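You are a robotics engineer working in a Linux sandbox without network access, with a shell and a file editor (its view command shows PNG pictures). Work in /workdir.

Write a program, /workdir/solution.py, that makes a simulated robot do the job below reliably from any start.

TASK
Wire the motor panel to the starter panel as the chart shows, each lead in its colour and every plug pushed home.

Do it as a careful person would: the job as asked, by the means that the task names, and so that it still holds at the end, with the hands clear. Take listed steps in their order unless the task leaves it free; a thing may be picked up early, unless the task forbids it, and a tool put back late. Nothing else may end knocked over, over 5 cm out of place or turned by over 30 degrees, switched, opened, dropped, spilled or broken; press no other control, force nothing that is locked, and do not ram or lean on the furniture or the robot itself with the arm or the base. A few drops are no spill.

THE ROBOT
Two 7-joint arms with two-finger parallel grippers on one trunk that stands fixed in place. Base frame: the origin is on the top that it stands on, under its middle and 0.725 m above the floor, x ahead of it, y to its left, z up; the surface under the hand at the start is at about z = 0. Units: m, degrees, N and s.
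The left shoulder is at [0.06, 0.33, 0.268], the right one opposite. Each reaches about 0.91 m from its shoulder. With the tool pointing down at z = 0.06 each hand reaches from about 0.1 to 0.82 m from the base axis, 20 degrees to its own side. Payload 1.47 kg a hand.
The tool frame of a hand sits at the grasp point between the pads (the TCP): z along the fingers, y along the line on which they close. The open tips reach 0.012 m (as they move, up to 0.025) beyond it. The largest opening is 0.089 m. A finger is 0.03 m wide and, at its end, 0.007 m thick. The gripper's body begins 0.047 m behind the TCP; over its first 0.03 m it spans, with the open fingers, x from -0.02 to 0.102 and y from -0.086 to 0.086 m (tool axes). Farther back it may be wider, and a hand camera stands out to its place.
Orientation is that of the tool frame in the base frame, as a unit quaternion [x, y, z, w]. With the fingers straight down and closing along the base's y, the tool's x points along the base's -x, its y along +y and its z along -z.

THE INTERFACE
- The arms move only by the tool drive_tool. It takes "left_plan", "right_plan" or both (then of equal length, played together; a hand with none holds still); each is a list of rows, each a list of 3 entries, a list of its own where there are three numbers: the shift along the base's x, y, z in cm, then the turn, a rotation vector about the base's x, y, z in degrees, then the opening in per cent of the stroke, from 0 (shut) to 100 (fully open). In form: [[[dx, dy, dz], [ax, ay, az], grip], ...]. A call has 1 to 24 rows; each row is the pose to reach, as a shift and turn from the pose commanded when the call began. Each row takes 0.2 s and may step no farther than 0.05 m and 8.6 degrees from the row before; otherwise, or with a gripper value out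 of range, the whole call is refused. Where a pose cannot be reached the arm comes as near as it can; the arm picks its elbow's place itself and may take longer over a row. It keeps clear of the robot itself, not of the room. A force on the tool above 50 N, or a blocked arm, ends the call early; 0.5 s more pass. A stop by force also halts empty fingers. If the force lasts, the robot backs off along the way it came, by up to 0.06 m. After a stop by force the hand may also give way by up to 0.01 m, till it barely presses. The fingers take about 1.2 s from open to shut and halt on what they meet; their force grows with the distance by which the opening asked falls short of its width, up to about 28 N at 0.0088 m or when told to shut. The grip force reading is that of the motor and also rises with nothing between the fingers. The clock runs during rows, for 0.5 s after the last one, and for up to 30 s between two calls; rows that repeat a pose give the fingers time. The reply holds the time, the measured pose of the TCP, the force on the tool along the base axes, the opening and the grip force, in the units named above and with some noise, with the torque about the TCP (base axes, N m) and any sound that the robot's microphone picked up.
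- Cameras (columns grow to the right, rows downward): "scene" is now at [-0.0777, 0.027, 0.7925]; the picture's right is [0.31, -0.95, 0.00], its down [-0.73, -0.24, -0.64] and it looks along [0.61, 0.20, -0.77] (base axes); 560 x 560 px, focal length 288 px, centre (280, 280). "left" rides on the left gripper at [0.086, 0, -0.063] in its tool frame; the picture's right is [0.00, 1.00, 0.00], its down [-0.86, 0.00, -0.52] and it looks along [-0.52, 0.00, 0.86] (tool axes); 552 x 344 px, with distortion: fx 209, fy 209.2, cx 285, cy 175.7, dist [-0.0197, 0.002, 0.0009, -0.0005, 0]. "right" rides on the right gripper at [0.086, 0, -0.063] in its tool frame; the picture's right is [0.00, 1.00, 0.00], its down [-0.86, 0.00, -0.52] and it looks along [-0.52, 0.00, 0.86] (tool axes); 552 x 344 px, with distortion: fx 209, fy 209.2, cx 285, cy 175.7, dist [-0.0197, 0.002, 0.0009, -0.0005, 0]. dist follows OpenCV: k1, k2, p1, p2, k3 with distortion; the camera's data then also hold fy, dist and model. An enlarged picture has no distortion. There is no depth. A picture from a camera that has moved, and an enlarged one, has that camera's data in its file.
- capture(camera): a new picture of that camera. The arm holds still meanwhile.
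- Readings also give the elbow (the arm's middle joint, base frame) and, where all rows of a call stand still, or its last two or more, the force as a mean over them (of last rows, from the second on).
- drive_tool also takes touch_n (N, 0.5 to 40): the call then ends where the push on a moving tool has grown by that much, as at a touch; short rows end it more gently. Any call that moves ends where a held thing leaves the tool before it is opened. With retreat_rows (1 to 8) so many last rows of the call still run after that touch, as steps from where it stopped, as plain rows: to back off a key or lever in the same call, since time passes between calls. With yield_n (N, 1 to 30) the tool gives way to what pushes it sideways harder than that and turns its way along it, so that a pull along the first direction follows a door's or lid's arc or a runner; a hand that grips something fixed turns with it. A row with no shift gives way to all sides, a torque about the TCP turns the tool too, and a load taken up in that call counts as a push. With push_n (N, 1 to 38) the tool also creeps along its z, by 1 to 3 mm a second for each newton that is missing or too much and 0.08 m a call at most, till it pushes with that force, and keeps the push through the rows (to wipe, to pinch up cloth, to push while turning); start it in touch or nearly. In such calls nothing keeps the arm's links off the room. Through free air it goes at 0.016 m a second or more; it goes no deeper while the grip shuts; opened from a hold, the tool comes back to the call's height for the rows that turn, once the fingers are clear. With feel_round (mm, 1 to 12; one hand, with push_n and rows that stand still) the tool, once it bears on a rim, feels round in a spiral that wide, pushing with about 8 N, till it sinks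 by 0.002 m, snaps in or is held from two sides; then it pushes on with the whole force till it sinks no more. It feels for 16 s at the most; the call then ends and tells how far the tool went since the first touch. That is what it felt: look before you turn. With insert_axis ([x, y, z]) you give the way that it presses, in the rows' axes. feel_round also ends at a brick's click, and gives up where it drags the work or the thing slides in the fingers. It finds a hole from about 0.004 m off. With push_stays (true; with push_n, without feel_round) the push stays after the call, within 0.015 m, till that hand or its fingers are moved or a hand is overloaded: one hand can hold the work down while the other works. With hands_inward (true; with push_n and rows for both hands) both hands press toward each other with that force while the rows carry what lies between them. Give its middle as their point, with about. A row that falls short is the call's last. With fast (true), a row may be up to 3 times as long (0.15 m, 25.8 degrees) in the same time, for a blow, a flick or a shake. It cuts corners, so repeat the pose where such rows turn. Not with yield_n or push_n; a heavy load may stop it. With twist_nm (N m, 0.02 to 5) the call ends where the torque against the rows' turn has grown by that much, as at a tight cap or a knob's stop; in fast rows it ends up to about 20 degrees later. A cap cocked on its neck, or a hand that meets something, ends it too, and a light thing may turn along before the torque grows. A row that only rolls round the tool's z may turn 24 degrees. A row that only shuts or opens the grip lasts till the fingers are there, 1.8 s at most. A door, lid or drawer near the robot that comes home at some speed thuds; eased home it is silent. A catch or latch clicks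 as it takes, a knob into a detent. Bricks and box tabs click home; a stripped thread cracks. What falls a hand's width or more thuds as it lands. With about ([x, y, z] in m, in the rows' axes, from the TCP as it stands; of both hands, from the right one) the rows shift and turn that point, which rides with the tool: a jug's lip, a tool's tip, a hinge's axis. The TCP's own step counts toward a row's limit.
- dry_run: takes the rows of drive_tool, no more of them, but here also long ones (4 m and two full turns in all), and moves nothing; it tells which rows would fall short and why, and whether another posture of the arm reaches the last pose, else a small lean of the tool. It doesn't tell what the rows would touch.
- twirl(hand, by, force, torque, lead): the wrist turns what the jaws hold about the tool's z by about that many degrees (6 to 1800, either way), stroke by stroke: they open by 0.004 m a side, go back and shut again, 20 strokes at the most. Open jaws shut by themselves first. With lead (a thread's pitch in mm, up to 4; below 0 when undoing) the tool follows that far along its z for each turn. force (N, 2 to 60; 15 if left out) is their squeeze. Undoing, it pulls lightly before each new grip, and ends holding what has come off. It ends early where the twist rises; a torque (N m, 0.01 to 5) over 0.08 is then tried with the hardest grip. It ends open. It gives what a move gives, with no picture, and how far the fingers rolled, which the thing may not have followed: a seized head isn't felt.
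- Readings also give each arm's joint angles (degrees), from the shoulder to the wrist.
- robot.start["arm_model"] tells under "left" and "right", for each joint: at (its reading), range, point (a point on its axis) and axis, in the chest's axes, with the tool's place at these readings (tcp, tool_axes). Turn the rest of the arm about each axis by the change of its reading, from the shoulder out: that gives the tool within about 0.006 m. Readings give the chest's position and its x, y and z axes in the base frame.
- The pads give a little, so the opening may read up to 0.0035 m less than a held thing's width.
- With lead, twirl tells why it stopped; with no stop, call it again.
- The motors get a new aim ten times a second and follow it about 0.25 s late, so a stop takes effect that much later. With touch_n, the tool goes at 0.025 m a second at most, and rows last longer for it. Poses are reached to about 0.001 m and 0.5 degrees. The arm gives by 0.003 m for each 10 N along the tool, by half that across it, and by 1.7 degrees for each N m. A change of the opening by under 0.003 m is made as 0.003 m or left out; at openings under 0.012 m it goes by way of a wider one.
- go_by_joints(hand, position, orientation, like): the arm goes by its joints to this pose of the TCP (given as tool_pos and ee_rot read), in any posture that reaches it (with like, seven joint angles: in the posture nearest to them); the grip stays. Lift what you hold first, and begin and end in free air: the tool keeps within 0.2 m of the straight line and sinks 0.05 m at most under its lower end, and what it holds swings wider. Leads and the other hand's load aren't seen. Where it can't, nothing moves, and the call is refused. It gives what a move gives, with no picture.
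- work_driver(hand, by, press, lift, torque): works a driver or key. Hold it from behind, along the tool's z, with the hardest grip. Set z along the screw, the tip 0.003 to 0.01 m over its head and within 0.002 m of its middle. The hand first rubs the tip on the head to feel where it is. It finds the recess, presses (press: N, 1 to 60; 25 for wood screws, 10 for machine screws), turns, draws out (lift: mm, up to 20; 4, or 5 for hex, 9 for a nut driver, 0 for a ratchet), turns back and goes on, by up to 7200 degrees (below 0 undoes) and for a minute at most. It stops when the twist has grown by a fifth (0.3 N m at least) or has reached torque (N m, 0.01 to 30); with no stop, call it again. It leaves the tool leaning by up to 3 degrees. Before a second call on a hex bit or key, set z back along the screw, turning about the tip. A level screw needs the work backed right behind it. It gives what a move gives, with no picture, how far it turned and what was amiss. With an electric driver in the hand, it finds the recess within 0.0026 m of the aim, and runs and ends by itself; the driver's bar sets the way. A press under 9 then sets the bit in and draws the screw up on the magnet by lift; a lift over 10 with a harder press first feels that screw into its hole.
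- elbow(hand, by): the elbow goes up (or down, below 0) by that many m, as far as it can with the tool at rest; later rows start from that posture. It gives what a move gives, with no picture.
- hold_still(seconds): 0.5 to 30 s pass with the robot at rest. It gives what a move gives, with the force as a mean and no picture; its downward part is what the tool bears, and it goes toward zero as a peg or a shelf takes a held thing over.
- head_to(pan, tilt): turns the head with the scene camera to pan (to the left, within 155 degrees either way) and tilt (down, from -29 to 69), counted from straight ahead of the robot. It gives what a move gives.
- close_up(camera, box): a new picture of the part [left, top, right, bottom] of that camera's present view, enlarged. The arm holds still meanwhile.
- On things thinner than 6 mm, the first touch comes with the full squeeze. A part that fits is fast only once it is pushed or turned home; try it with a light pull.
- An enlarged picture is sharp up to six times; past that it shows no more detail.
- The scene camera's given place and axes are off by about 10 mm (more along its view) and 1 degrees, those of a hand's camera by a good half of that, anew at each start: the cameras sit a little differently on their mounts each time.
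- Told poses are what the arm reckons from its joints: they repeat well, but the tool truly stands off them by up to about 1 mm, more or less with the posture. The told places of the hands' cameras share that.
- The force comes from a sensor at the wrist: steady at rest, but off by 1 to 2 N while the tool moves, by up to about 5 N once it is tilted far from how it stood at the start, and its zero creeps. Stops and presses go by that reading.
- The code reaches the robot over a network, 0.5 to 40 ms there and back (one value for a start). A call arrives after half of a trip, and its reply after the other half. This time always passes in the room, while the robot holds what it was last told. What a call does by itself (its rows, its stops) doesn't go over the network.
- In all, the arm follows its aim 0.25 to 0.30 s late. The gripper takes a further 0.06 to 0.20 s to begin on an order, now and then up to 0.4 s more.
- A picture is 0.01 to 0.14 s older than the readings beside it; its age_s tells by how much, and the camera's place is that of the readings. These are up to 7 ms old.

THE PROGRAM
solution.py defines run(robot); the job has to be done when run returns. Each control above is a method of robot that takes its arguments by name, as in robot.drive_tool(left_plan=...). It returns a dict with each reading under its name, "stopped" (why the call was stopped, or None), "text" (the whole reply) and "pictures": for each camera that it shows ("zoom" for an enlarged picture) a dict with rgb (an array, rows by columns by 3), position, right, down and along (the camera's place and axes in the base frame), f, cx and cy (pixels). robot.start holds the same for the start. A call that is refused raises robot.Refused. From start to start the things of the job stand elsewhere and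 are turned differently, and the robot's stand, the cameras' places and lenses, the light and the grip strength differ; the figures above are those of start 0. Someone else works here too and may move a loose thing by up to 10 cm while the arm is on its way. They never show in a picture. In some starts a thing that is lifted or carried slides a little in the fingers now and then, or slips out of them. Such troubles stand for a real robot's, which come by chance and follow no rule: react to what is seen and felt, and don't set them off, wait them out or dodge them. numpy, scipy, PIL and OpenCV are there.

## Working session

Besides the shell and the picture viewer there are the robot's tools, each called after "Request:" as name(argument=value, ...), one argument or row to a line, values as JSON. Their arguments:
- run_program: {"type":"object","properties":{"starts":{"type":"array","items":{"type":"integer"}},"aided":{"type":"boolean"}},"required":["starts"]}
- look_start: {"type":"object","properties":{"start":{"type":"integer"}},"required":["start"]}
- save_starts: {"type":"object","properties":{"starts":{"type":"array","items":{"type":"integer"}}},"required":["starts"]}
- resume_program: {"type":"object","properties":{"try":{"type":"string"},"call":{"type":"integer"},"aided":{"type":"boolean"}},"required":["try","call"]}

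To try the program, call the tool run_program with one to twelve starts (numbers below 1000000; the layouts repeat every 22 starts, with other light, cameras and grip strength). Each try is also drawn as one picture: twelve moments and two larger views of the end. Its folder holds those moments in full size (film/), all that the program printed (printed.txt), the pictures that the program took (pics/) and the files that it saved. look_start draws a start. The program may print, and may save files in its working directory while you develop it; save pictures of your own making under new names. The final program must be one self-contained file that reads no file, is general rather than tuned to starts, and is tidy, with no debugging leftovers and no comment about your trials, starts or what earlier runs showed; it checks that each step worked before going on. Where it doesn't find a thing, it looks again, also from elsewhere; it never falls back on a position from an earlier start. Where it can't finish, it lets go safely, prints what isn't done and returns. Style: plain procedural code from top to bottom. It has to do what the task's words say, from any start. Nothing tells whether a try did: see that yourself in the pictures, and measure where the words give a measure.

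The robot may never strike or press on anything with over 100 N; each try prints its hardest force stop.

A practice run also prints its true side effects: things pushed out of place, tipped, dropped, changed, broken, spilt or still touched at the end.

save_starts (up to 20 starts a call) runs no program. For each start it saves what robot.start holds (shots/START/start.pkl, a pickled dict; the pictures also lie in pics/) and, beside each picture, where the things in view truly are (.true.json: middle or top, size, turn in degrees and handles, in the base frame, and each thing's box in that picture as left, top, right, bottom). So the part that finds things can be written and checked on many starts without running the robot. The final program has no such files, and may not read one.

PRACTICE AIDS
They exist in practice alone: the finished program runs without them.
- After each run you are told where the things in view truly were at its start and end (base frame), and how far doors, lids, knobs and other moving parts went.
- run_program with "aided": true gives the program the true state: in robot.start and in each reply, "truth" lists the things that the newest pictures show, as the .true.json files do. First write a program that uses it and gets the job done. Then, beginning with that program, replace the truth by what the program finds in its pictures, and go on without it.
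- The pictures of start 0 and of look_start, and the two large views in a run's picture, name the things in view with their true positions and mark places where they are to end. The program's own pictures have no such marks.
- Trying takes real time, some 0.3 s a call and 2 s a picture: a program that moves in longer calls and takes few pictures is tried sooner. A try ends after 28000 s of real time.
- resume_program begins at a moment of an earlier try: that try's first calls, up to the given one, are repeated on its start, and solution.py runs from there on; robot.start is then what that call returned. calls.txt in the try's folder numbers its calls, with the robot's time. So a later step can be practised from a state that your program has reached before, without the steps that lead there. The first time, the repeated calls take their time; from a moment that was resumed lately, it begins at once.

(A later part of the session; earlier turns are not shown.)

View /workdir/tmp/m_scene0.png

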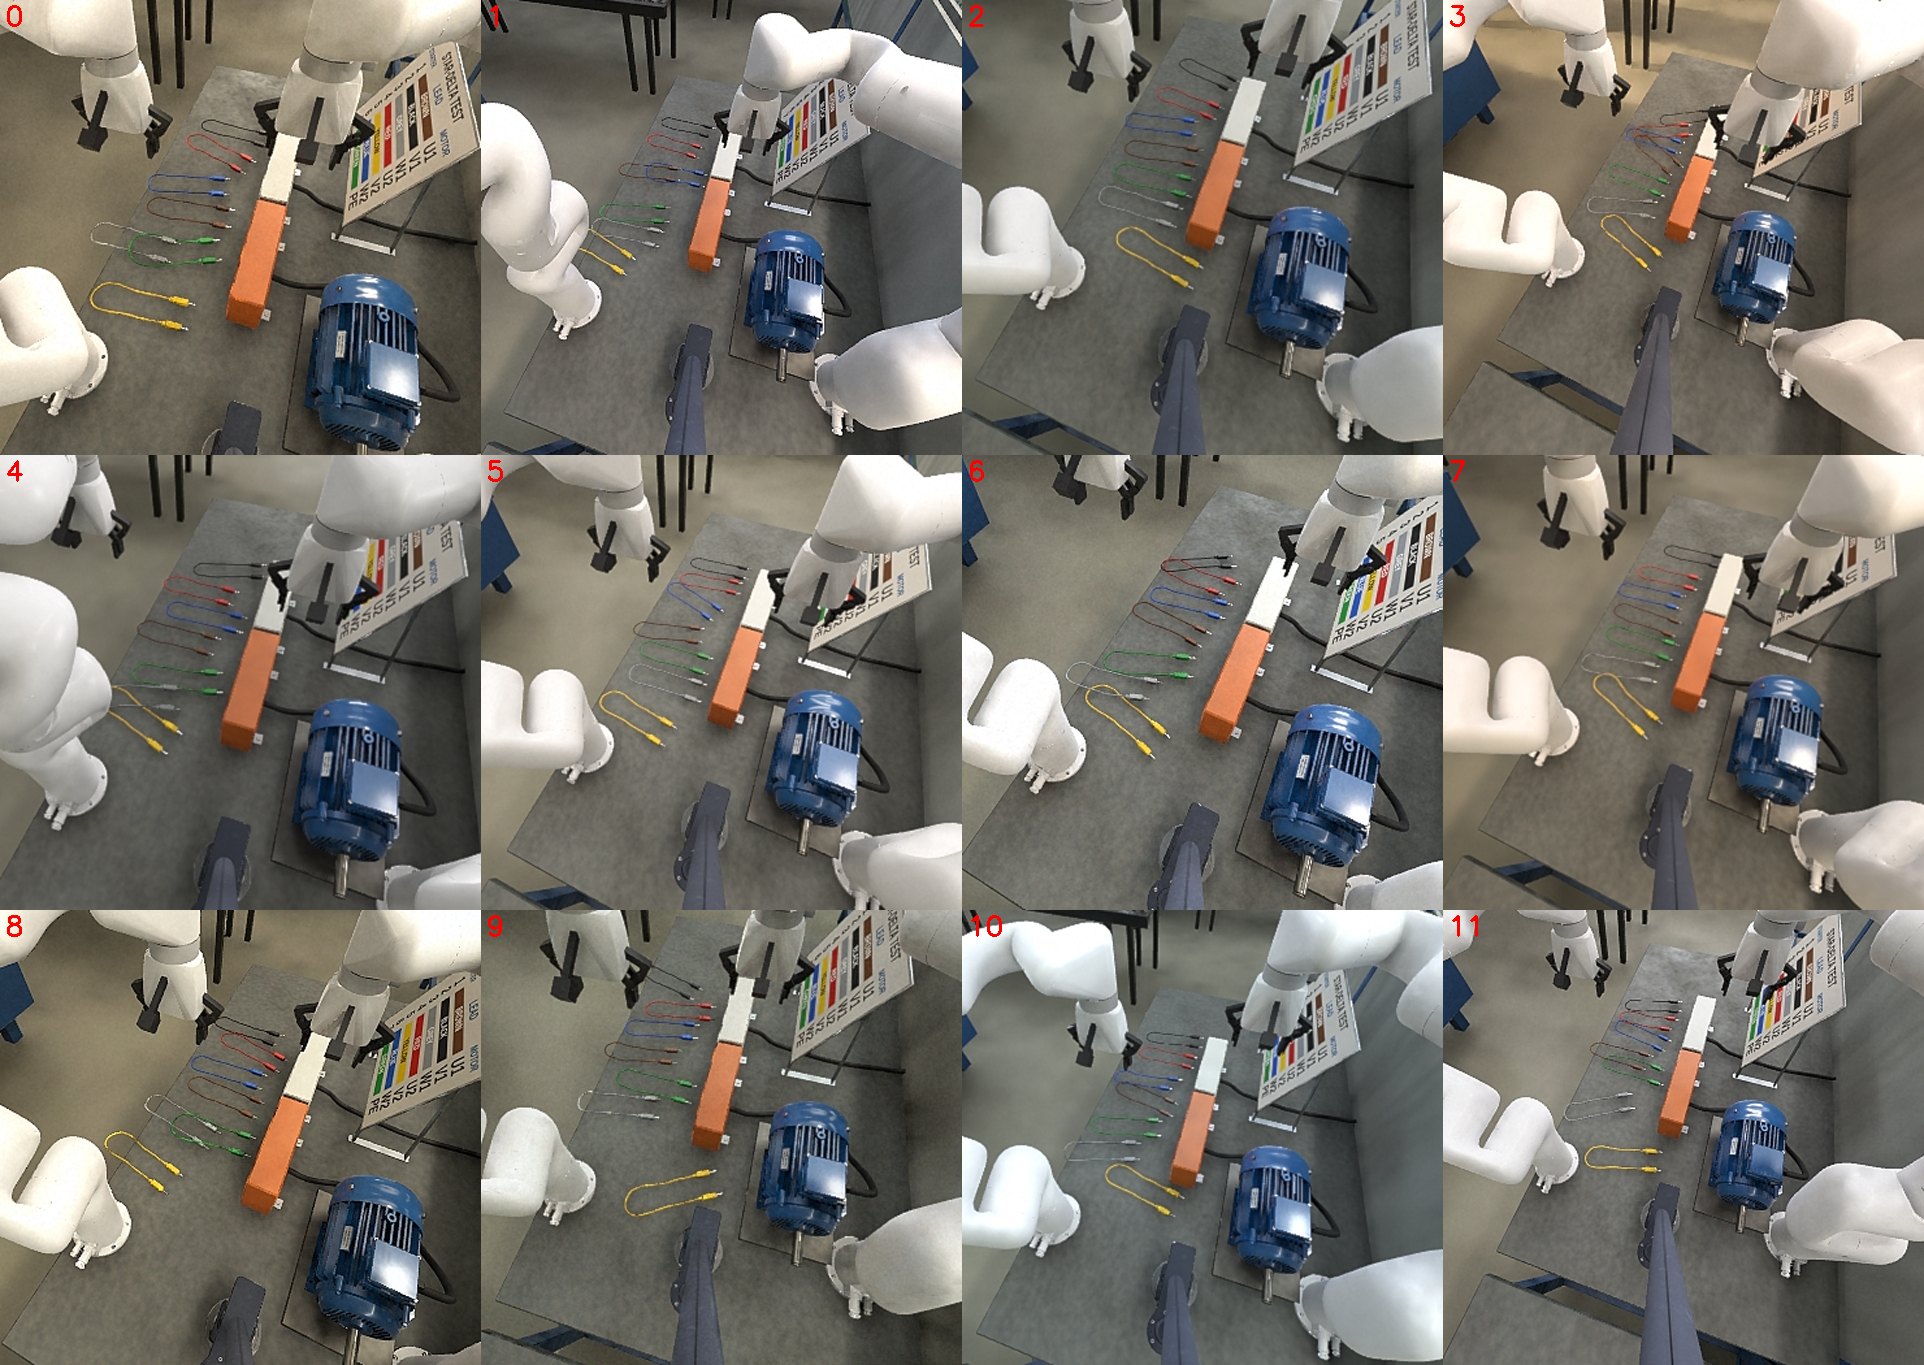

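View /workdir/tmp/m_scene1.png

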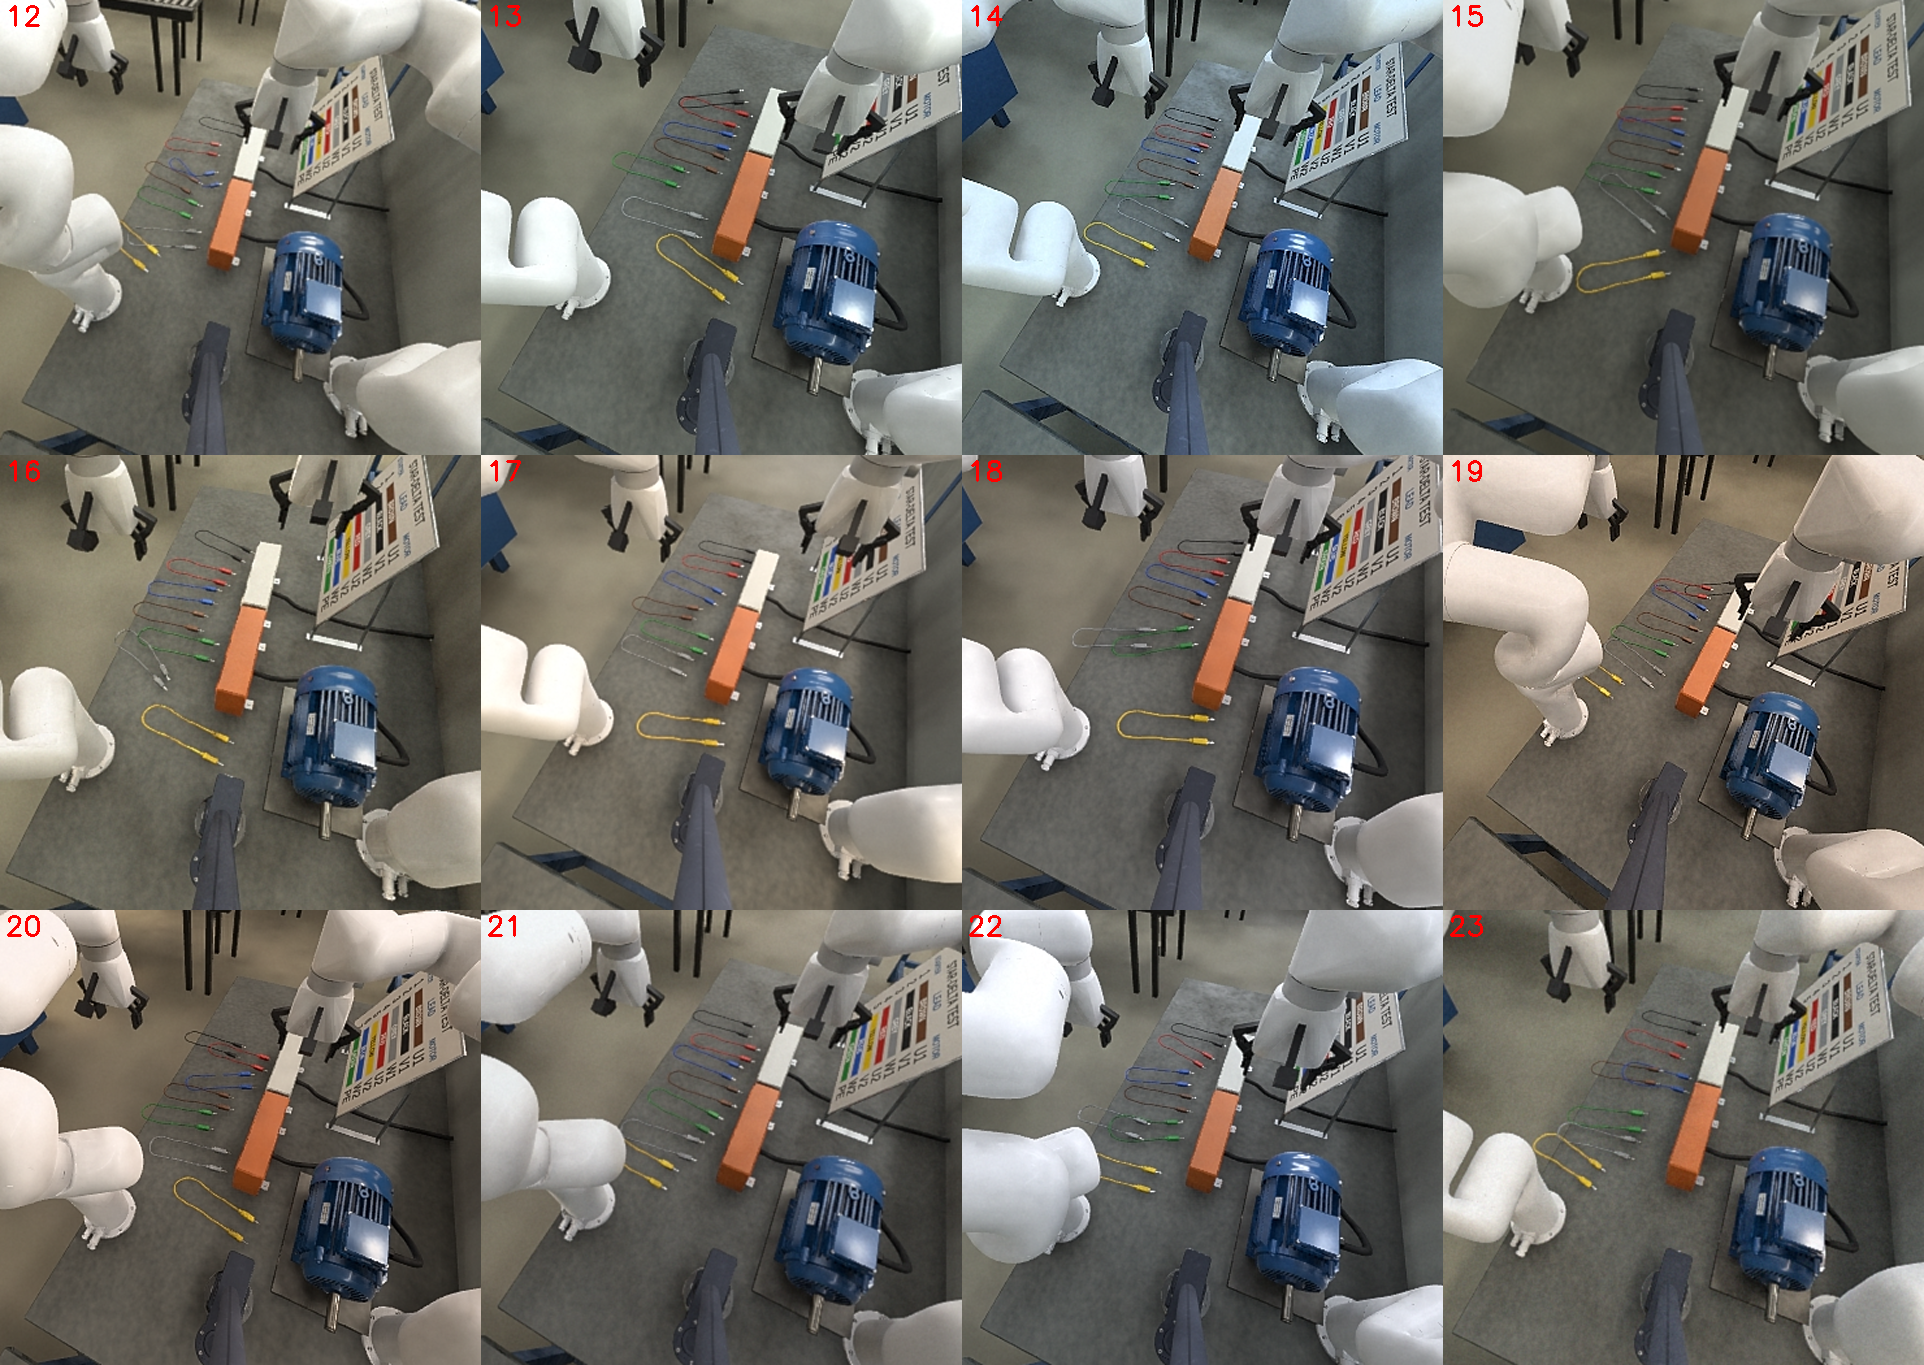

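View /workdir/tmp/m_left0.png

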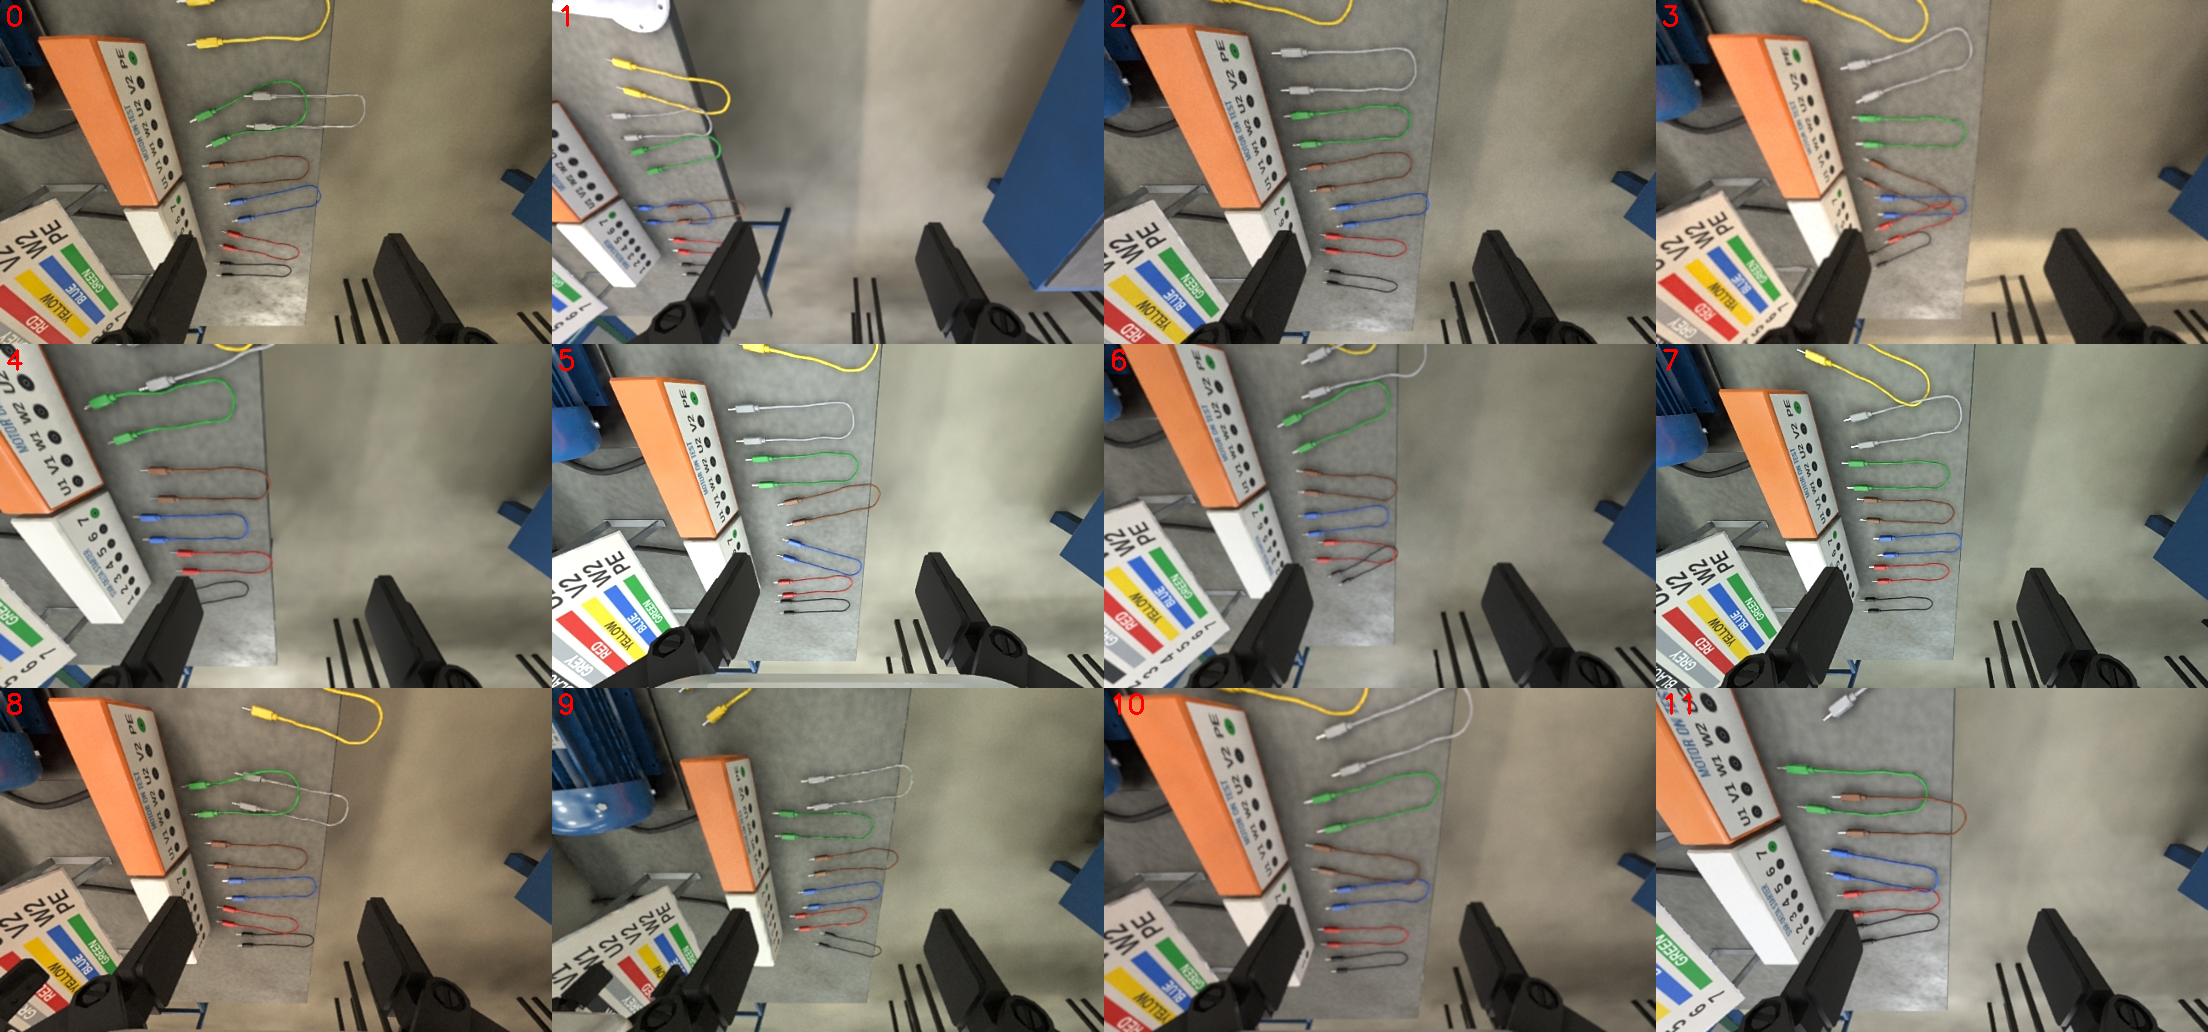

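```bash
cd /workdir; cat > solution.py <<'E'
import numpy as np
from scipy.spatial.transform import Rotation as Rot

def pose(r, hand):
    return np.array(r[hand+'_tool_pos']), Rot.from_quat(r[hand+'_ee_rot'])

def move(robot, r, hand, p, R, grip=100):
    p0, R0 = pose(r, hand)
    d = np.array(p)-p0; a = (R*R0.inv()).as_rotvec(degrees=True)
    n = int(max(np.ceil(np.linalg.norm(d)/0.04), np.ceil(np.linalg.norm(a)/7.5), 1))
    rows = [[list(d*100*k/n), list(a*k/n), grip] for k in range(1, n+1)]
    r = robot.drive_tool(**{hand+'_plan': rows})
    print(r['text']); print(list(r.get('pictures', {})))
    return r

DOWN = Rot.from_quat([0,1,0,0])
def run(robot):
    r = robot.start
    p, R = pose(r, 'right')
    r = move(robot, r, 'right', [0.30, -0.30, 0.42], R)
    r = robot.head_to(pan=-15, tilt=42)
    print(r['text']); print(list(r.get('pictures', {})))
    r2 = robot.close_up(camera='scene', box=[200, 200, 360, 360])
    print(r2['text'], {k: (v if k != 'rgb' else v.shape) for k, v in r2['pictures']['zoom'].items()})
    Y = Rot.from_euler('z', -90, degrees=True)*DOWN
    d = robot.dry_run(left_plan=[[[0,0,0],[0,0,-90],100]])
    print(d)
    r = robot.go_by_joints(hand='left', position=[0.45, 0.25, 0.25], orientation=list(Y.as_quat()))
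    print(r['text'])
    r = move(robot, r, 'left', [0.45, 0.2, 0.22], Rot.from_euler('x', -40, degrees=True)*Y)
    r = robot.capture(camera='left')
    r = move(robot, r, 'left', [0.40, 0.2, 0.08], Rot.from_euler('x', -25, degrees=True)*Y)
    r = robot.capture(camera='left')
    r2 = robot.close_up(camera='left', box=[200, 100, 370, 250])
    print(r2['text'], {k: (v if k != 'rgb' else v.shape) for k, v in r2['pictures']['zoom'].items()})
    r = move(robot, r, 'left', [0.65, 0.2, 0.08], Rot.from_euler('x', -25, degrees=True)*Y)
    r = robot.capture(camera='left')
    r = move(robot, r, 'left', [0.5, 0.16, 0.06], Y)
    r = robot.capture(camera='left')
    r2 = robot.close_up(camera='left', box=[200, 100, 370, 250])
E
```

```text
(no output)
```

Request:
run_program(
  starts=[0],
  aided=true,
)

```text
start 0: the program crashed; ended at 11 s after 7 calls; force stops 0; side effects: none; picture: runs/004_start0/film.png
truly, at the start (base frame, m): brown test lead middle [0.486, 0.273, 0.003]; brown plug middle [0.526, 0.157, 0.006], turned -175.0 degrees; brown plug middle [0.47, 0.151, 0.006], turned -175.0 degrees; black test lead middle [0.838, 0.237, 0.003]; black plug middle [0.857, 0.116, 0.006], turned -180.0 degrees; black plug middle [0.801, 0.119, 0.006], turned 173.0 degrees; grey test lead middle [0.359, 0.376, 0.001]; grey plug middle [0.385, 0.256, 0.006], turned 179.0 degrees; grey plug middle [0.329, 0.257, 0.006], turned 179.0 degrees; red test lead middle [0.743, 0.262, 0.003]; red plug middle [0.728, 0.14, 0.006], turned 161.0 degrees; red plug middle [0.676, 0.16, 0.006], turned 158.0 degrees; yellow test lead middle [0.211, 0.291, 0.003]; yellow plug middle [0.247, 0.173, 0.006], turned -176.0 degrees; yellow plug middle [0.191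, 0.169, 0.006], turned -176.0 degrees; blue test lead middle [0.571, 0.306, 0.003]
truly, at the end (base frame, m): brown test lead middle [0.486, 0.273, 0.003]; brown plug middle [0.526, 0.157, 0.006], turned -175.0 degrees; brown plug middle [0.47, 0.151, 0.006], turned -175.0 degrees; black test lead middle [0.838, 0.237, 0.003]; black plug middle [0.857, 0.116, 0.006], turned -180.0 degrees; black plug middle [0.801, 0.119, 0.006], turned 173.0 degrees; grey test lead middle [0.359, 0.376, 0.001]; grey plug middle [0.385, 0.256, 0.006], turned 179.0 degrees; grey plug middle [0.329, 0.257, 0.006], turned 179.0 degrees; red test lead middle [0.743, 0.262, 0.003]; red plug middle [0.728, 0.14, 0.006], turned 161.0 degrees; red plug middle [0.676, 0.16, 0.006], turned 158.0 degrees; yellow test lead middle [0.211, 0.291, 0.003]; yellow plug middle [0.247, 0.173, 0.006], turned -176.0 degrees; yellow plug middle [0.191, 0.169, 0.006], turned -176.0 degrees; blue test lead middle [0.571, 0.306, 0.003]
[[0.575, 0.382, 0.002], [0.53, 0.37, 0.002], [0.564, 0.209, 0.006], [0.619, 0.222, 0.006]], 'top_z': 0.006}], 'pictures': {}}
clock: 9.7
left_tool_pos: [0.4497, 0.2499, 0.2496]
left_ee_rot: [0.708, 0.707, 0.001, 0.0]
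left_contact_force: [0.1, -0.1, 0.1]
left_torque: [0.0, 0.02, 0.01]
left_gripper_width: 0.0888
left_gripper_force: 0.0
left_joint angles: [-81.7, -63.4, 63.3, 123.5, 53.3, 94.9, 56.6]
left_elbow: [0.07, 0.0737, 0.42]
right_tool_pos: [0.3064, -0.2812, 0.4166]
right_ee_rot: [0.0, 1.0, 0.0, 0.0]
right_contact_force: [-0.3, -0.2, 0.1]
right_torque: [0.05, -0.05, -0.01]
right_gripper_width: 0.0888
right_gripper_force: 0.0
right_joint angles: [29.6, -41.1, -10.0, 119.6, -6.7, 100.9, -159.3]
right_elbow: [-0.0689, -0.4141, 0.523]
chest position: [0.0001, -0.0002, 0.2678]
chest axes: [[1.0, 0.0, 0.0], [0.0, 1.0, 0.0], [0.0, 0.0, 1.0]]
head pan, tilt: [-15.0, 42.0]
hardest press of base, trunk or arm so far: 45 N
stops so far: 1
clock: 11.4
left_tool_pos: [0.4508, 0.2001, 0.2209]
left_ee_rot: [0.665, 0.664, -0.244, 0.242]
left_contact_force: [-0.7, -0.4, 0.0]
left_torque: [0.04, -0.06, 0.06]
left_gripper_width: 0.0888
left_gripper_force: 0.0
left_joint angles: [-86.7, -43.3, 69.3, 132.2, 72.4, 99.2, 47.6]
left_elbow: [0.0981, 0.1397, 0.4941]
right_tool_pos: [0.3063, -0.2812, 0.4166]
right_ee_rot: [0.0, 1.0, 0.0, 0.001]
right_contact_force: [-0.2, -0.6, 0.5]
right_torque: [0.1, -0.03, -0.01]
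right_gripper_width: 0.0888
right_gripper_force: 0.1
right_joint angles: [29.6, -41.1, -10.0, 119.6, -6.7, 100.9, -159.3]
right_elbow: [-0.0689, -0.4141, 0.523]
left joints allow a turn about the tool's z of: [230.0, -130.0]
chest position: [0.0001, -0.0002, 0.2678]
chest axes: [[1.0, 0.0, 0.0], [0.0, 1.0, 0.0], [0.0, 0.0, 1.0]]
head pan, tilt: [-15.0, 42.0]
hardest press of base, trunk or arm so far: 45 N
stops so far: 1
[]
Traceback (most recent call last):
  File "solution.py", line 32, in run
    r = move(robot, r, 'left', [0.40, 0.2, 0.08], Rot.from_euler('x', -25, degrees=True)*Y)
  File "solution.py", line 8, in move
    p0, R0 = pose(r, hand)
             ~~~~^^^^^^^^^
  File "solution.py", line 5, in pose
    return np.array(r[hand+'_tool_pos']), Rot.from_quat(r[hand+'_ee_rot'])
                    ~^^^^^^^^^^^^^^^^^^
KeyError: 'left_tool_pos'
```

```bash
cd /workdir; ls -R runs/004_start0; cat runs/004_start0/calls.txt; cut -c1-700 runs/004_start0/printed.txt | head -60
```

```text
runs/004_start0:
calls.txt
film
film.png
pics
printed.txt
solution.py

runs/004_start0/film:
00_0s.png
01_0s.png
02_0s.png
03_10s.png
04_10s.png
05_10s.png
06_10s.png
07_10s.png
08_10s.png
09_11s.png
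10_11s.png
11_11s.png

runs/004_start0/pics:
000_left.json
000_left.png
000_right.json
000_right.png
000_scene.json
000_scene.png
003_zoom.json
003_zoom.png
008_left.json
008_left.png
1 3.3 s drive_tool
2 4.7 s head_to
3 4.7 s close_up
4 4.8 s dry_run
5 9.7 s go_by_joints
6 11.4 s drive_tool
7 11.4 s capture
clock: 3.3
left_tool_pos: [0.3485, 0.3042, 0.3467]
left_ee_rot: [0.001, 1.0, 0.0, 0.001]
left_contact_force: [0.0, -0.1, 0.0]
left_torque: [0.02, 0.0, 0.0]
left_gripper_width: 0.0888
left_gripper_force: 0.0
left_joint angles: [38.7, -40.8, -22.1, 129.2, -14.3, 89.4, -158.3]
left_elbow: [-0.0479, 0.4418, 0.5219]
right_tool_pos: [0.3064, -0.2812, 0.4166]
right_ee_rot: [0.0, 1.0, 0.0, 0.0]
right_contact_force: [-0.4, -0.6, 0.5]
right_torque: [0.1, -0.07, -0.01]
right_gripper_width: 0.0888
right_gripper_force: 0.0
right_joint angles: [29.5, -41.0, -10.0, 119.6, -6.6, 100.9, -159.3]
right_elbow: [-0.0689, -0.4141, 0.523]
right joints allow a turn about the tool's z of: [360.0, -100.0]
the right upper arm leant on something, up to 48 N
chest position: [0.0001, -0.0002, 0.2678]
chest axes: [[1.0, 0.0, 0.0], [0.0, 1.0, 0.0], [0.0, 0.0, 1.0]]
head pan, tilt: [18.2, 50.0]
hardest press of base, trunk or arm so far: 45 N
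stops so far: 1
stopped in row 9 (right hand): the arm was blocked (upper arm on something outside); the commanded pose is now the measured one
[]
clock: 4.7
left_tool_pos: [0.3485, 0.3042, 0.3467]
left_ee_rot: [0.001, 1.0, 0.0, 0.001]
left_contact_force: [-0.2, -0.1, -0.1]
left_torque: [0.02, -0.02, 0.0]
left_gripper_width: 0.0888
left_gripper_force: 0.1
left_joint angles: [38.7, -40.8, -22.1, 129.2, -14.3, 89.4, -158.3]
left_elbow: [-0.0479, 0.4418, 0.5219]
right_tool_pos: [0.3064, -0.2812, 0.4166]
right_ee_rot: [0.0, 1.0, 0.0, 0.0]
right_contact_force: [-0.2, -0.5, 0.3]
right_torque: [0.09, -0.04, -0.01]
right_gripper_width: 0.0888
right_gripper_force: 0.1
right_joint angles: [29.6, -41.1, -10.0, 119.6, -6.7, 100.9, -159.3]
right_elbow: [-0.0689, -0.4141, 0.523]
chest position: [0.0001, -0.0002, 0.2678]
chest axes: [[1.0, 0.0, 0.0], [0.0, 1.0, 0.0], [0.0, 0.0, 1.0]]
head pan, tilt: [-15.0, 42.0]
hardest press of base, trunk or arm so far: 45 N
stops so far: 1
[]
3.50 times; it has an f, cx and cy of its own {'position': array([-0.0685, -0.0246,  0.8053]), 'right': array([-0.2589, -0.9659,  0.    ]), 'down': array([-0.6464,  0.1732, -0.7431]), 'along': array([ 0.7177, -0.1924, -0.6692]), 'f': 1007.5, 'cx': 280.0, 'cy': 280.0, 'age_s': 0.033, 'rgb': (560, 560, 3)}
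{'stopped': None, 'text': 'every row is in reach', 'every row is in reach': '', 'truth': [{'name': 'brown test lead', 'centre': [0.486, 0.273, 0.003], 'corners': [[0.503, 0.345, 0.002], [0.459, 0.344, 0.002], [0.467, 0.178, 0.006], [0.523, 0.184, 0.006]], 'top_z': 0.006}, {'name': 'brown plug', 'centre': [0.526, 0.157, 0.006], 'size': [0.012, 0.012, 0.058], 'yaw': -175.0, 'tilt': 90, 'foot_top_z': [0.0, 0.013]}, {'name': 'brown plug', 'centre': [0.47, 0.151, 0.006], 'size': [0.012, 0.012, 0.058], 'yaw': -175.0, 'tilt': 90, 'foot_top_z': [0.0, 0.013]}, {'name': 'black test lead', 'centre': [0.838, 0.237, 0.003], 'corners': [[0.827, 0.314, 0.002], [0.804, 0.146, 0.006], [0.857, 0.143, 0.006], 
clock: 9.7
left_tool_pos: [0.4497, 0.2499, 0.2496]
left_ee_rot: [0.708, 0.707, 0.001, 0.0]
left_contact_force: [0.1, -0.1, 0.1]
left_torque: [0.0, 0.02, 0.01]
left_gripper_width: 0.0888
left_gripper_force: 0.0
left_joint angles: [-81.7, -63.4, 63.3, 123.5, 53.3, 94.9, 56.6]
left_elbow: [0.07, 0.0737, 0.42]
```

View /workdir/runs/004_start0/film.png

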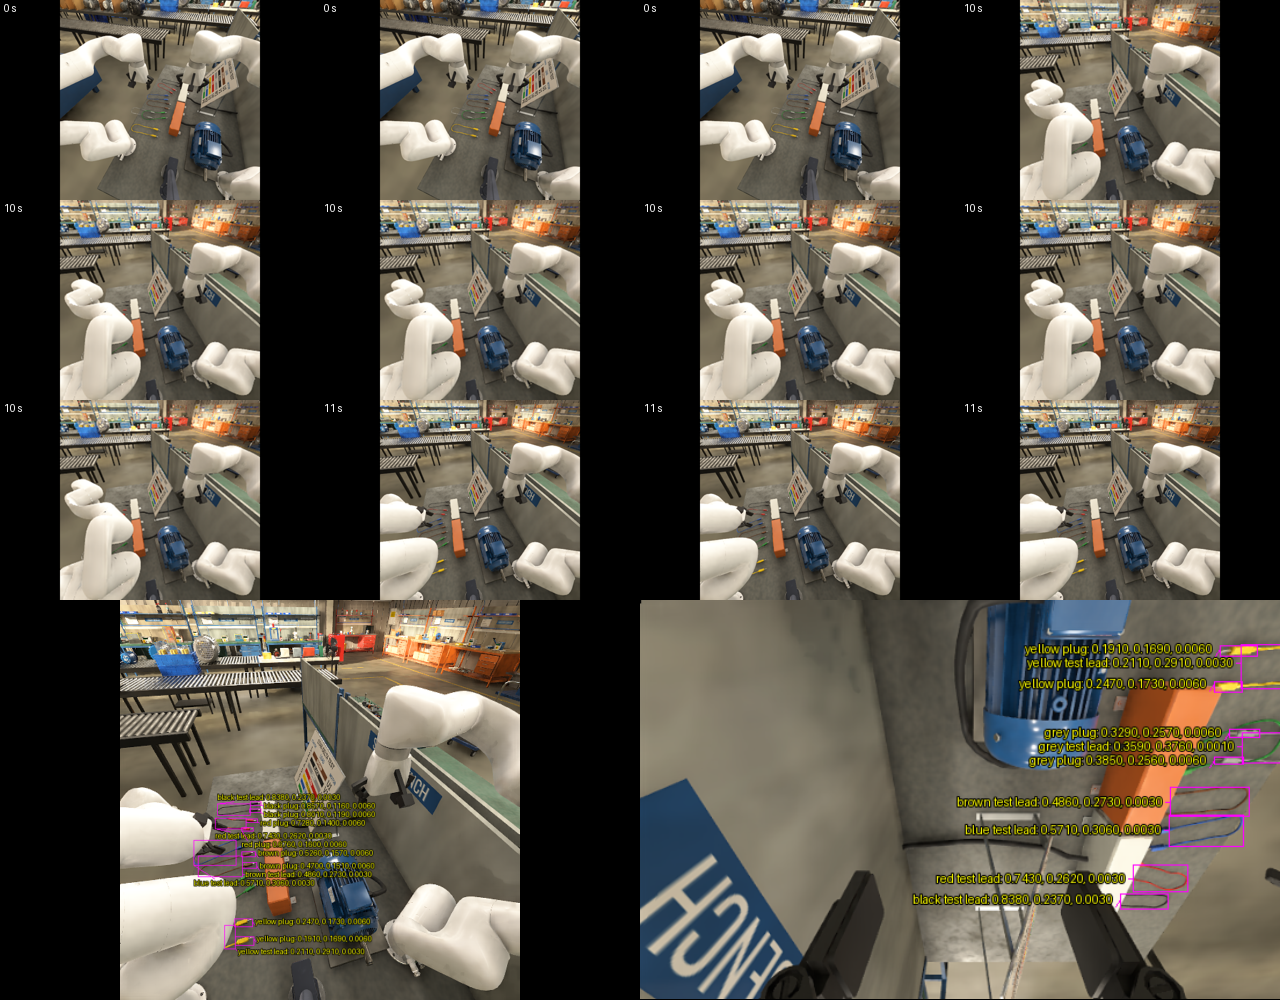

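```bash
cd /workdir; python3 -c "
import cv2,numpy as np
a=cv2.imread('runs/004_start0/pics/003_zoom.png');b=cv2.imread('runs/004_start0/pics/008_left.png')
b=cv2.resize(b,None,fx=560/344,fy=560/344,interpolation=cv2.INTER_CUBIC)
cv2.imwrite('tmp/a.png',np.hstack([a,b[:560]]))"
```

```text
(no output)
```

View /workdir/tmp/a.png

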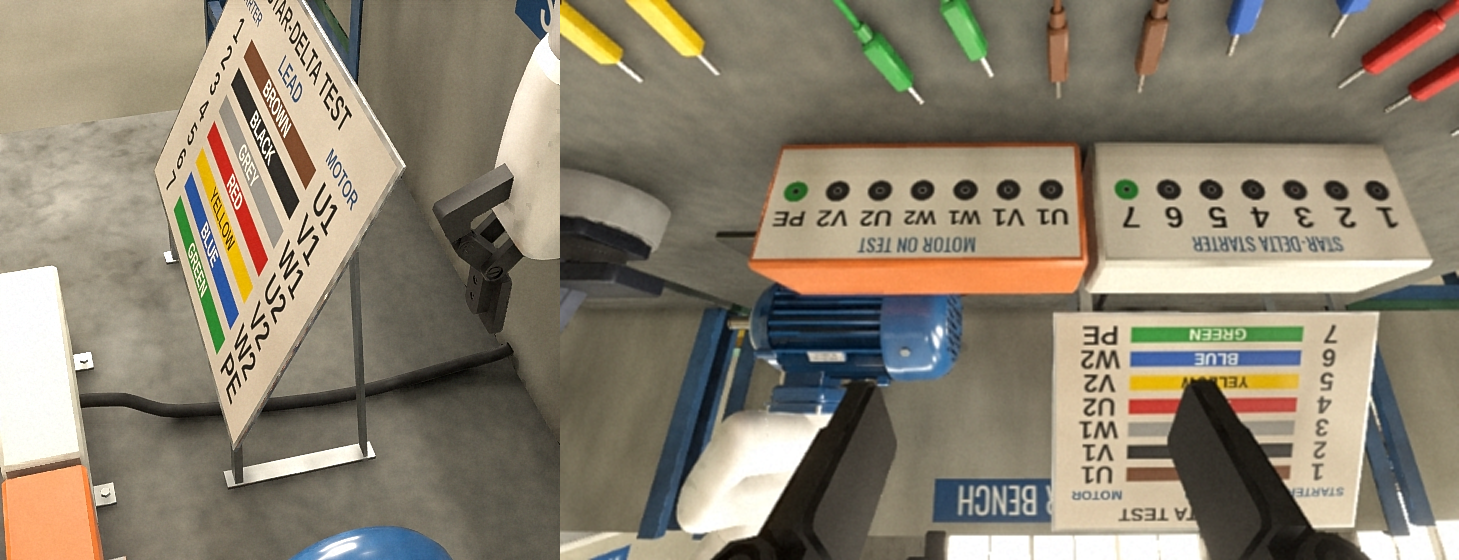

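```bash
cd /workdir; cat > tmp/stats.py <<'E'
import json, numpy as np
for s in range(22):
    th={}
    for c in ['scene','left','right']:
        for t in json.load(open(f'/workdir/shots/{s}/pics/000_{c}.true.json'))['things']:
            if 'plug' in t['name']: th[(t['name'],tuple(t['centre']))]=t
    print(s,' | '.join('%s %.3f %.3f %.3f %d'%(k[0][:3],*k[1],(t['yaw'])%360-180) for k,t in sorted(th.items()) if k[0][:3] in('bla','red','yel')))
E
python3 tmp/stats.py
cat > tmp/kin.py <<'E'
import pickle, numpy as np
from scipy.spatial.transform import Rotation as Rot
from scipy.optimize import least_squares
d=pickle.load(open('/workdir/shots/0/start.pkl','rb'))
def fk(q,hand='left',pts=False):
    m=d['arm_model'][hand]
    R=np.eye(3); t=np.zeros(3); P=[]
    for a,p,q0,qq in zip(m['axis'],m['point'],m['at'],q):
        a=np.array(a)/np.linalg.norm(a); p=np.array(p)
        P.append(R@p+t+[0,0,0.268])
        r=Rot.from_rotvec(a*np.radians(qq-q0)).as_matrix()
        t=t+R@(p-r@p); R=R@r
    out=R@np.array(m['tcp'])+t+[0,0,0.268], R@np.array(m['tool_axes']).T
    return out+(P,) if pts else out
def ik(p,R,q0,hand='left',w=1e-5):
    lim=np.array(d['arm_model'][hand]['range'])
    def f(q):
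        pp,RR=fk(q,hand)
        return np.r_[pp-p,0.3*Rot.from_matrix(RR@R.T).as_rotvec(),w*q[2],w*q[4]]
    r=least_squares(f,q0,bounds=(lim[:,0],lim[:,1]))
    return r.x, np.linalg.norm(r.fun[:6])
DOWN=np.diag([-1.,1,-1])
Y=Rot.from_euler('z',-90,degrees=True).as_matrix()@DOWN
if __name__=='__main__':
    np.set_printoptions(precision=3,suppress=True)
    print(fk([0]*7,pts=True))
    for x,y,z in [(0.2,0.1,.025),(0.2,.25,.025),(0.3,0.11,.06),(0.5,0.11,.06),(0.7,0.11,.06),(0.75,0.11,.06),(0.8,0.11,.06),(0.8,0.15,.025),(0.85,.12,.025),(0.9,.15,.025)]:
        for tilt in [0,10,20,30,40]:
            q,e=ik(np.array([x,y,z]),Rot.from_euler('y',-tilt,degrees=True).as_matrix()@Y,[20,20,0,90,0,70,110])
            if e<1e-3: print(x,y,z,tilt,q.round(0),round(e,4)); break
E
python3 tmp/kin.py; cat runs/004_start0/pics/008_left.json
```

```text
0 bla 0.801 0.119 0.006 -7 | bla 0.857 0.116 0.006 0 | red 0.676 0.160 0.006 -22 | red 0.728 0.140 0.006 -19 | yel 0.191 0.169 0.006 4 | yel 0.247 0.173 0.006 4
1 bla 0.798 0.146 0.006 -4 | bla 0.854 0.142 0.006 -4 | red 0.672 0.170 0.006 -8 | red 0.728 0.162 0.006 -8 | yel 0.173 0.258 0.006 -15 | yel 0.226 0.252 0.006 -18
2 bla 0.820 0.128 0.006 -17 | bla 0.873 0.112 0.006 -17 | red 0.672 0.142 0.006 -9 | red 0.727 0.133 0.006 -9 | yel 0.140 0.048 0.006 -11 | yel 0.195 0.037 0.006 -11
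3 bla 0.793 0.075 0.006 32 | bla 0.840 0.105 0.006 32 | red 0.673 0.140 0.006 26 | red 0.724 0.160 0.006 24 | yel 0.131 0.099 0.006 -22 | yel 0.182 0.076 0.006 -21
4 bla 0.799 0.114 0.006 15 | bla 0.853 0.128 0.006 15 | red 0.658 0.183 0.006 -3 | red 0.714 0.180 0.006 -3 | yel 0.187 0.202 0.006 -19 | yel 0.240 0.184 0.006 -18
5 bla 0.816 0.141 0.006 2 | bla 0.872 0.142 0.006 2 | red 0.729 0.146 0.006 5 | red 0.785 0.151 0.006 5 | yel 0.138 0.178 0.006 -10 | yel 0.193 0.168 0.006 -10
6 bla 0.780 0.197 0.006 27 | bla 0.815 0.224 0.006 32 | red 0.661 0.194 0.006 1 | red 0.723 0.165 0.006 0 | yel 0.150 0.160 0.006 -19 | yel 0.206 0.151 0.006 -17
7 bla 0.811 0.095 0.006 2 | bla 0.867 0.097 0.006 2 | red 0.670 0.147 0.006 2 | red 0.726 0.148 0.006 2 | yel 0.140 0.124 0.006 -23 | yel 0.190 0.103 0.006 -21
8 bla 0.778 0.177 0.006 -3 | bla 0.827 0.172 0.006 2 | red 0.676 0.137 0.006 -16 | red 0.731 0.126 0.006 -14 | yel 0.193 0.261 0.006 -14 | yel 0.248 0.248 0.006 -14
9 bla 0.752 0.222 0.006 -21 | bla 0.804 0.202 0.006 -21 | red 0.670 0.137 0.006 8 | red 0.726 0.144 0.006 8 | yel 0.127 -0.002 0.006 29 | yel 0.176 0.026 0.006 29
10 bla 0.815 0.123 0.006 7 | bla 0.870 0.130 0.006 7 | red 0.695 0.126 0.006 -2 | red 0.751 0.124 0.006 -2 | yel 0.158 0.063 0.006 -12 | yel 0.213 0.051 0.006 -12
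11 bla 0.770 0.150 0.006 14 | bla 0.825 0.164 0.006 14 | red 0.667 0.159 0.006 7 | red 0.726 0.150 0.006 7 | yel 0.122 0.057 0.006 13 | yel 0.177 0.070 0.006 13
12 bla 0.823 0.094 0.006 -6 | bla 0.878 0.088 0.006 -6 | red 0.681 0.177 0.006 6 | red 0.737 0.183 0.006 6 | yel 0.175 0.255 0.006 -21 | yel 0.230 0.237 0.007 -23
13 bla 0.783 0.158 0.006 29 | bla 0.829 0.188 0.006 33 | red 0.673 0.154 0.006 3 | red 0.734 0.129 0.006 -2 | yel 0.146 0.022 0.006 -16 | yel 0.200 0.006 0.006 -16
14 bla 0.756 0.168 0.006 3 | bla 0.812 0.171 0.006 3 | red 0.658 0.162 0.006 4 | red 0.714 0.166 0.006 4 | yel 0.157 0.183 0.006 -2 | yel 0.213 0.181 0.006 -2
15 bla 0.774 0.163 0.006 14 | bla 0.828 0.177 0.006 14 | red 0.668 0.190 0.006 20 | red 0.718 0.200 0.006 21 | yel 0.159 0.074 0.006 33 | yel 0.206 0.105 0.006 33
16 bla 0.787 0.135 0.006 -22 | bla 0.839 0.114 0.006 -22 | red 0.661 0.162 0.006 -7 | red 0.717 0.155 0.006 -7 | yel 0.120 0.047 0.006 -12 | yel 0.175 0.036 0.006 -12
17 bla 0.815 0.101 0.006 1 | bla 0.871 0.102 0.006 1 | red 0.722 0.130 0.006 3 | red 0.778 0.134 0.006 3 | yel 0.129 0.010 0.006 15 | yel 0.183 0.025 0.006 15
18 bla 0.779 0.090 0.006 18 | bla 0.832 0.108 0.006 18 | red 0.671 0.129 0.006 5 | red 0.727 0.134 0.006 5 | yel 0.156 0.020 0.006 16 | yel 0.210 0.035 0.006 16
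19 bla 0.787 0.066 0.006 35 | red 0.695 0.173 0.008 18 | red 0.747 0.177 0.007 12 | yel 0.178 0.271 0.006 -8 | yel 0.233 0.263 0.006 -8
20 bla 0.698 0.231 0.006 -4 | bla 0.753 0.227 0.006 -4 | red 0.671 0.125 0.006 -4 | red 0.727 0.121 0.006 -4 | yel 0.128 0.020 0.006 -12 | yel 0.182 0.009 0.006 -12
21 bla 0.770 0.175 0.006 -1 | bla 0.826 0.174 0.006 -1 | red 0.665 0.131 0.006 2 | red 0.721 0.132 0.006 2 | yel 0.171 0.202 0.006 -6 | yel 0.227 0.197 0.006 -6
(array([-0.041,  0.33 ,  1.15 ]), array([[-1., -0.,  0.],
       [ 0., -1., -0.],
       [ 0., -0.,  1.]]), [array([0.06 , 0.33 , 0.268]), array([0.06 , 0.33 , 0.268]), array([0.06 , 0.33 , 0.561]), array([0.113, 0.33 , 0.561]), array([0.035, 0.33 , 0.903]), array([0.035, 0.33 , 0.903]), array([-0.041,  0.33 ,  1.   ])])
0.2 0.1 0.025 0 [ 59. -10.   0. 170.  -0.  20. 149.] 0.0
0.2 0.25 0.025 40 [ -4. -30. 152. 179. 141. -11.  97.] 0.0
0.3 0.11 0.06 0 [ 43.  -8.   0. 158.  -0.  30. 133.] 0.0
0.5 0.11 0.06 0 [ 27.  19.  -0. 123.  -0.  38. 117.] 0.0
0.7 0.11 0.06 0 [ 19.  52.   0.  67.   0.  61. 109.] 0.0
0.75 0.11 0.06 0 [ 18.  76.   0.  23.  -0.  81. 108.] 0.0004
0.8 0.11 0.06 20 [ 20.  61.  -4.  58.  -4.  42. 111.] 0.0
0.8 0.15 0.025 10 [ 15.  74.  -1.  35.  -1.  61. 105.] 0.0
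0.85 0.12 0.025 30 [ 19.  73.  -7.  46.  -5.  32. 113.] 0.0
{"position": [0.4505, 0.306, 0.2134], "right": [1.0, -0.0017, -0.002], "down": [0.0014, -0.3212, 0.947], "along": [-0.0024, -0.947, -0.3212], "f": 209.0, "cx": 285.0, "cy": 175.7, "fy": 209.2, "dist": [-0.0197, 0.002, 0.0009, -0.0005, 0], "model": "radial", "age_s": 0.044}
```

```bash
cd /workdir; cat > solution.py <<'E'
import numpy as np, time
from scipy.spatial.transform import Rotation as Rot
S = {}
def pose(hand):
    r = S['r']
    return np.array(r[hand+'_tool_pos']), Rot.from_quat(r[hand+'_ee_rot'])
SKIP = ('chest', 'head pan', 'hardest', 'stops so')
def show(r, hand='left'):
    S['r'] = r
    other = 'right' if hand == 'left' else 'left'
    print(' | '.join(l.replace(hand+'_', '') for l in r['text'].split('\n') if not l.startswith(SKIP+(other,))))
def move(robot, hand, p, R, grip=100, **kw):
    p0, R0 = pose(hand)
    d = np.array(p)-p0; a = (R*R0.inv()).as_rotvec(degrees=True)
    n = int(max(np.ceil(np.linalg.norm(d)/0.04), np.ceil(np.linalg.norm(a)/7.5), 1))
    rows = [[list(d*100*k/n), list(a*k/n), grip] for k in range(1, n+1)]
    show(robot.drive_tool(**{hand+'_plan': rows}, **kw), hand)
DOWN = Rot.from_quat([0,1,0,0])
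def ori(yaw=0, pitch=0, roll=0):
    return Rot.from_euler('z', yaw, degrees=True)*Rot.from_euler('y', -roll, degrees=True)*Rot.from_euler('x', -pitch, degrees=True)*Rot.from_euler('z', -90, degrees=True)*DOWN
def zoom(robot, box):
    r = robot.close_up(camera='left', box=box)
    print(r['text'], {k: (v if k != 'rgb' else v.shape) for k, v in r['pictures']['zoom'].items()})
def run(robot):
    S['r'] = robot.start
    p, R = pose('right')
    move(robot, 'right', [0.48, -0.14, 0.48], R)
    show(robot.go_by_joints(hand='left', position=[0.52, 0.24, 0.24], orientation=list(ori().as_quat()), like=[11, 0, 0, 110, 0, 70, 101]))
    robot.capture(camera='left')
    zoom(robot, [0, 0, 276, 250])
    zoom(robot, [276, 0, 552, 250])
    move(robot, 'left', [0.52, 0.2, 0.12], ori(pitch=20))
    robot.capture(camera='left')
    move(robot, 'left', [0.471, 0.16, 0.08], ori(yaw=5), 35)
    robot.capture(camera='left')
    zoom(robot, [225, 115, 345, 235])
    move(robot, 'left', [0.4695, 0.160, 0.035], ori(yaw=5), 35)
    robot.capture(camera='left')
    move(robot, 'left', [0.4695, 0.160, 0.015], ori(yaw=5), 35, touch_n=3)
    move(robot, 'left', pose('left')[0]+[0,0,0.0025], ori(yaw=5), 35)
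    show(robot.drive_tool(left_plan=[[[0,0,0],[0,0,0],0]]))
    robot.capture(camera='left')
    move(robot, 'left', [0.48, 0.15, 0.06], ori(), 0)
    robot.capture(camera='left')
    zoom(robot, [225, 185, 345, 305])
E
```

```text
(no output)
```

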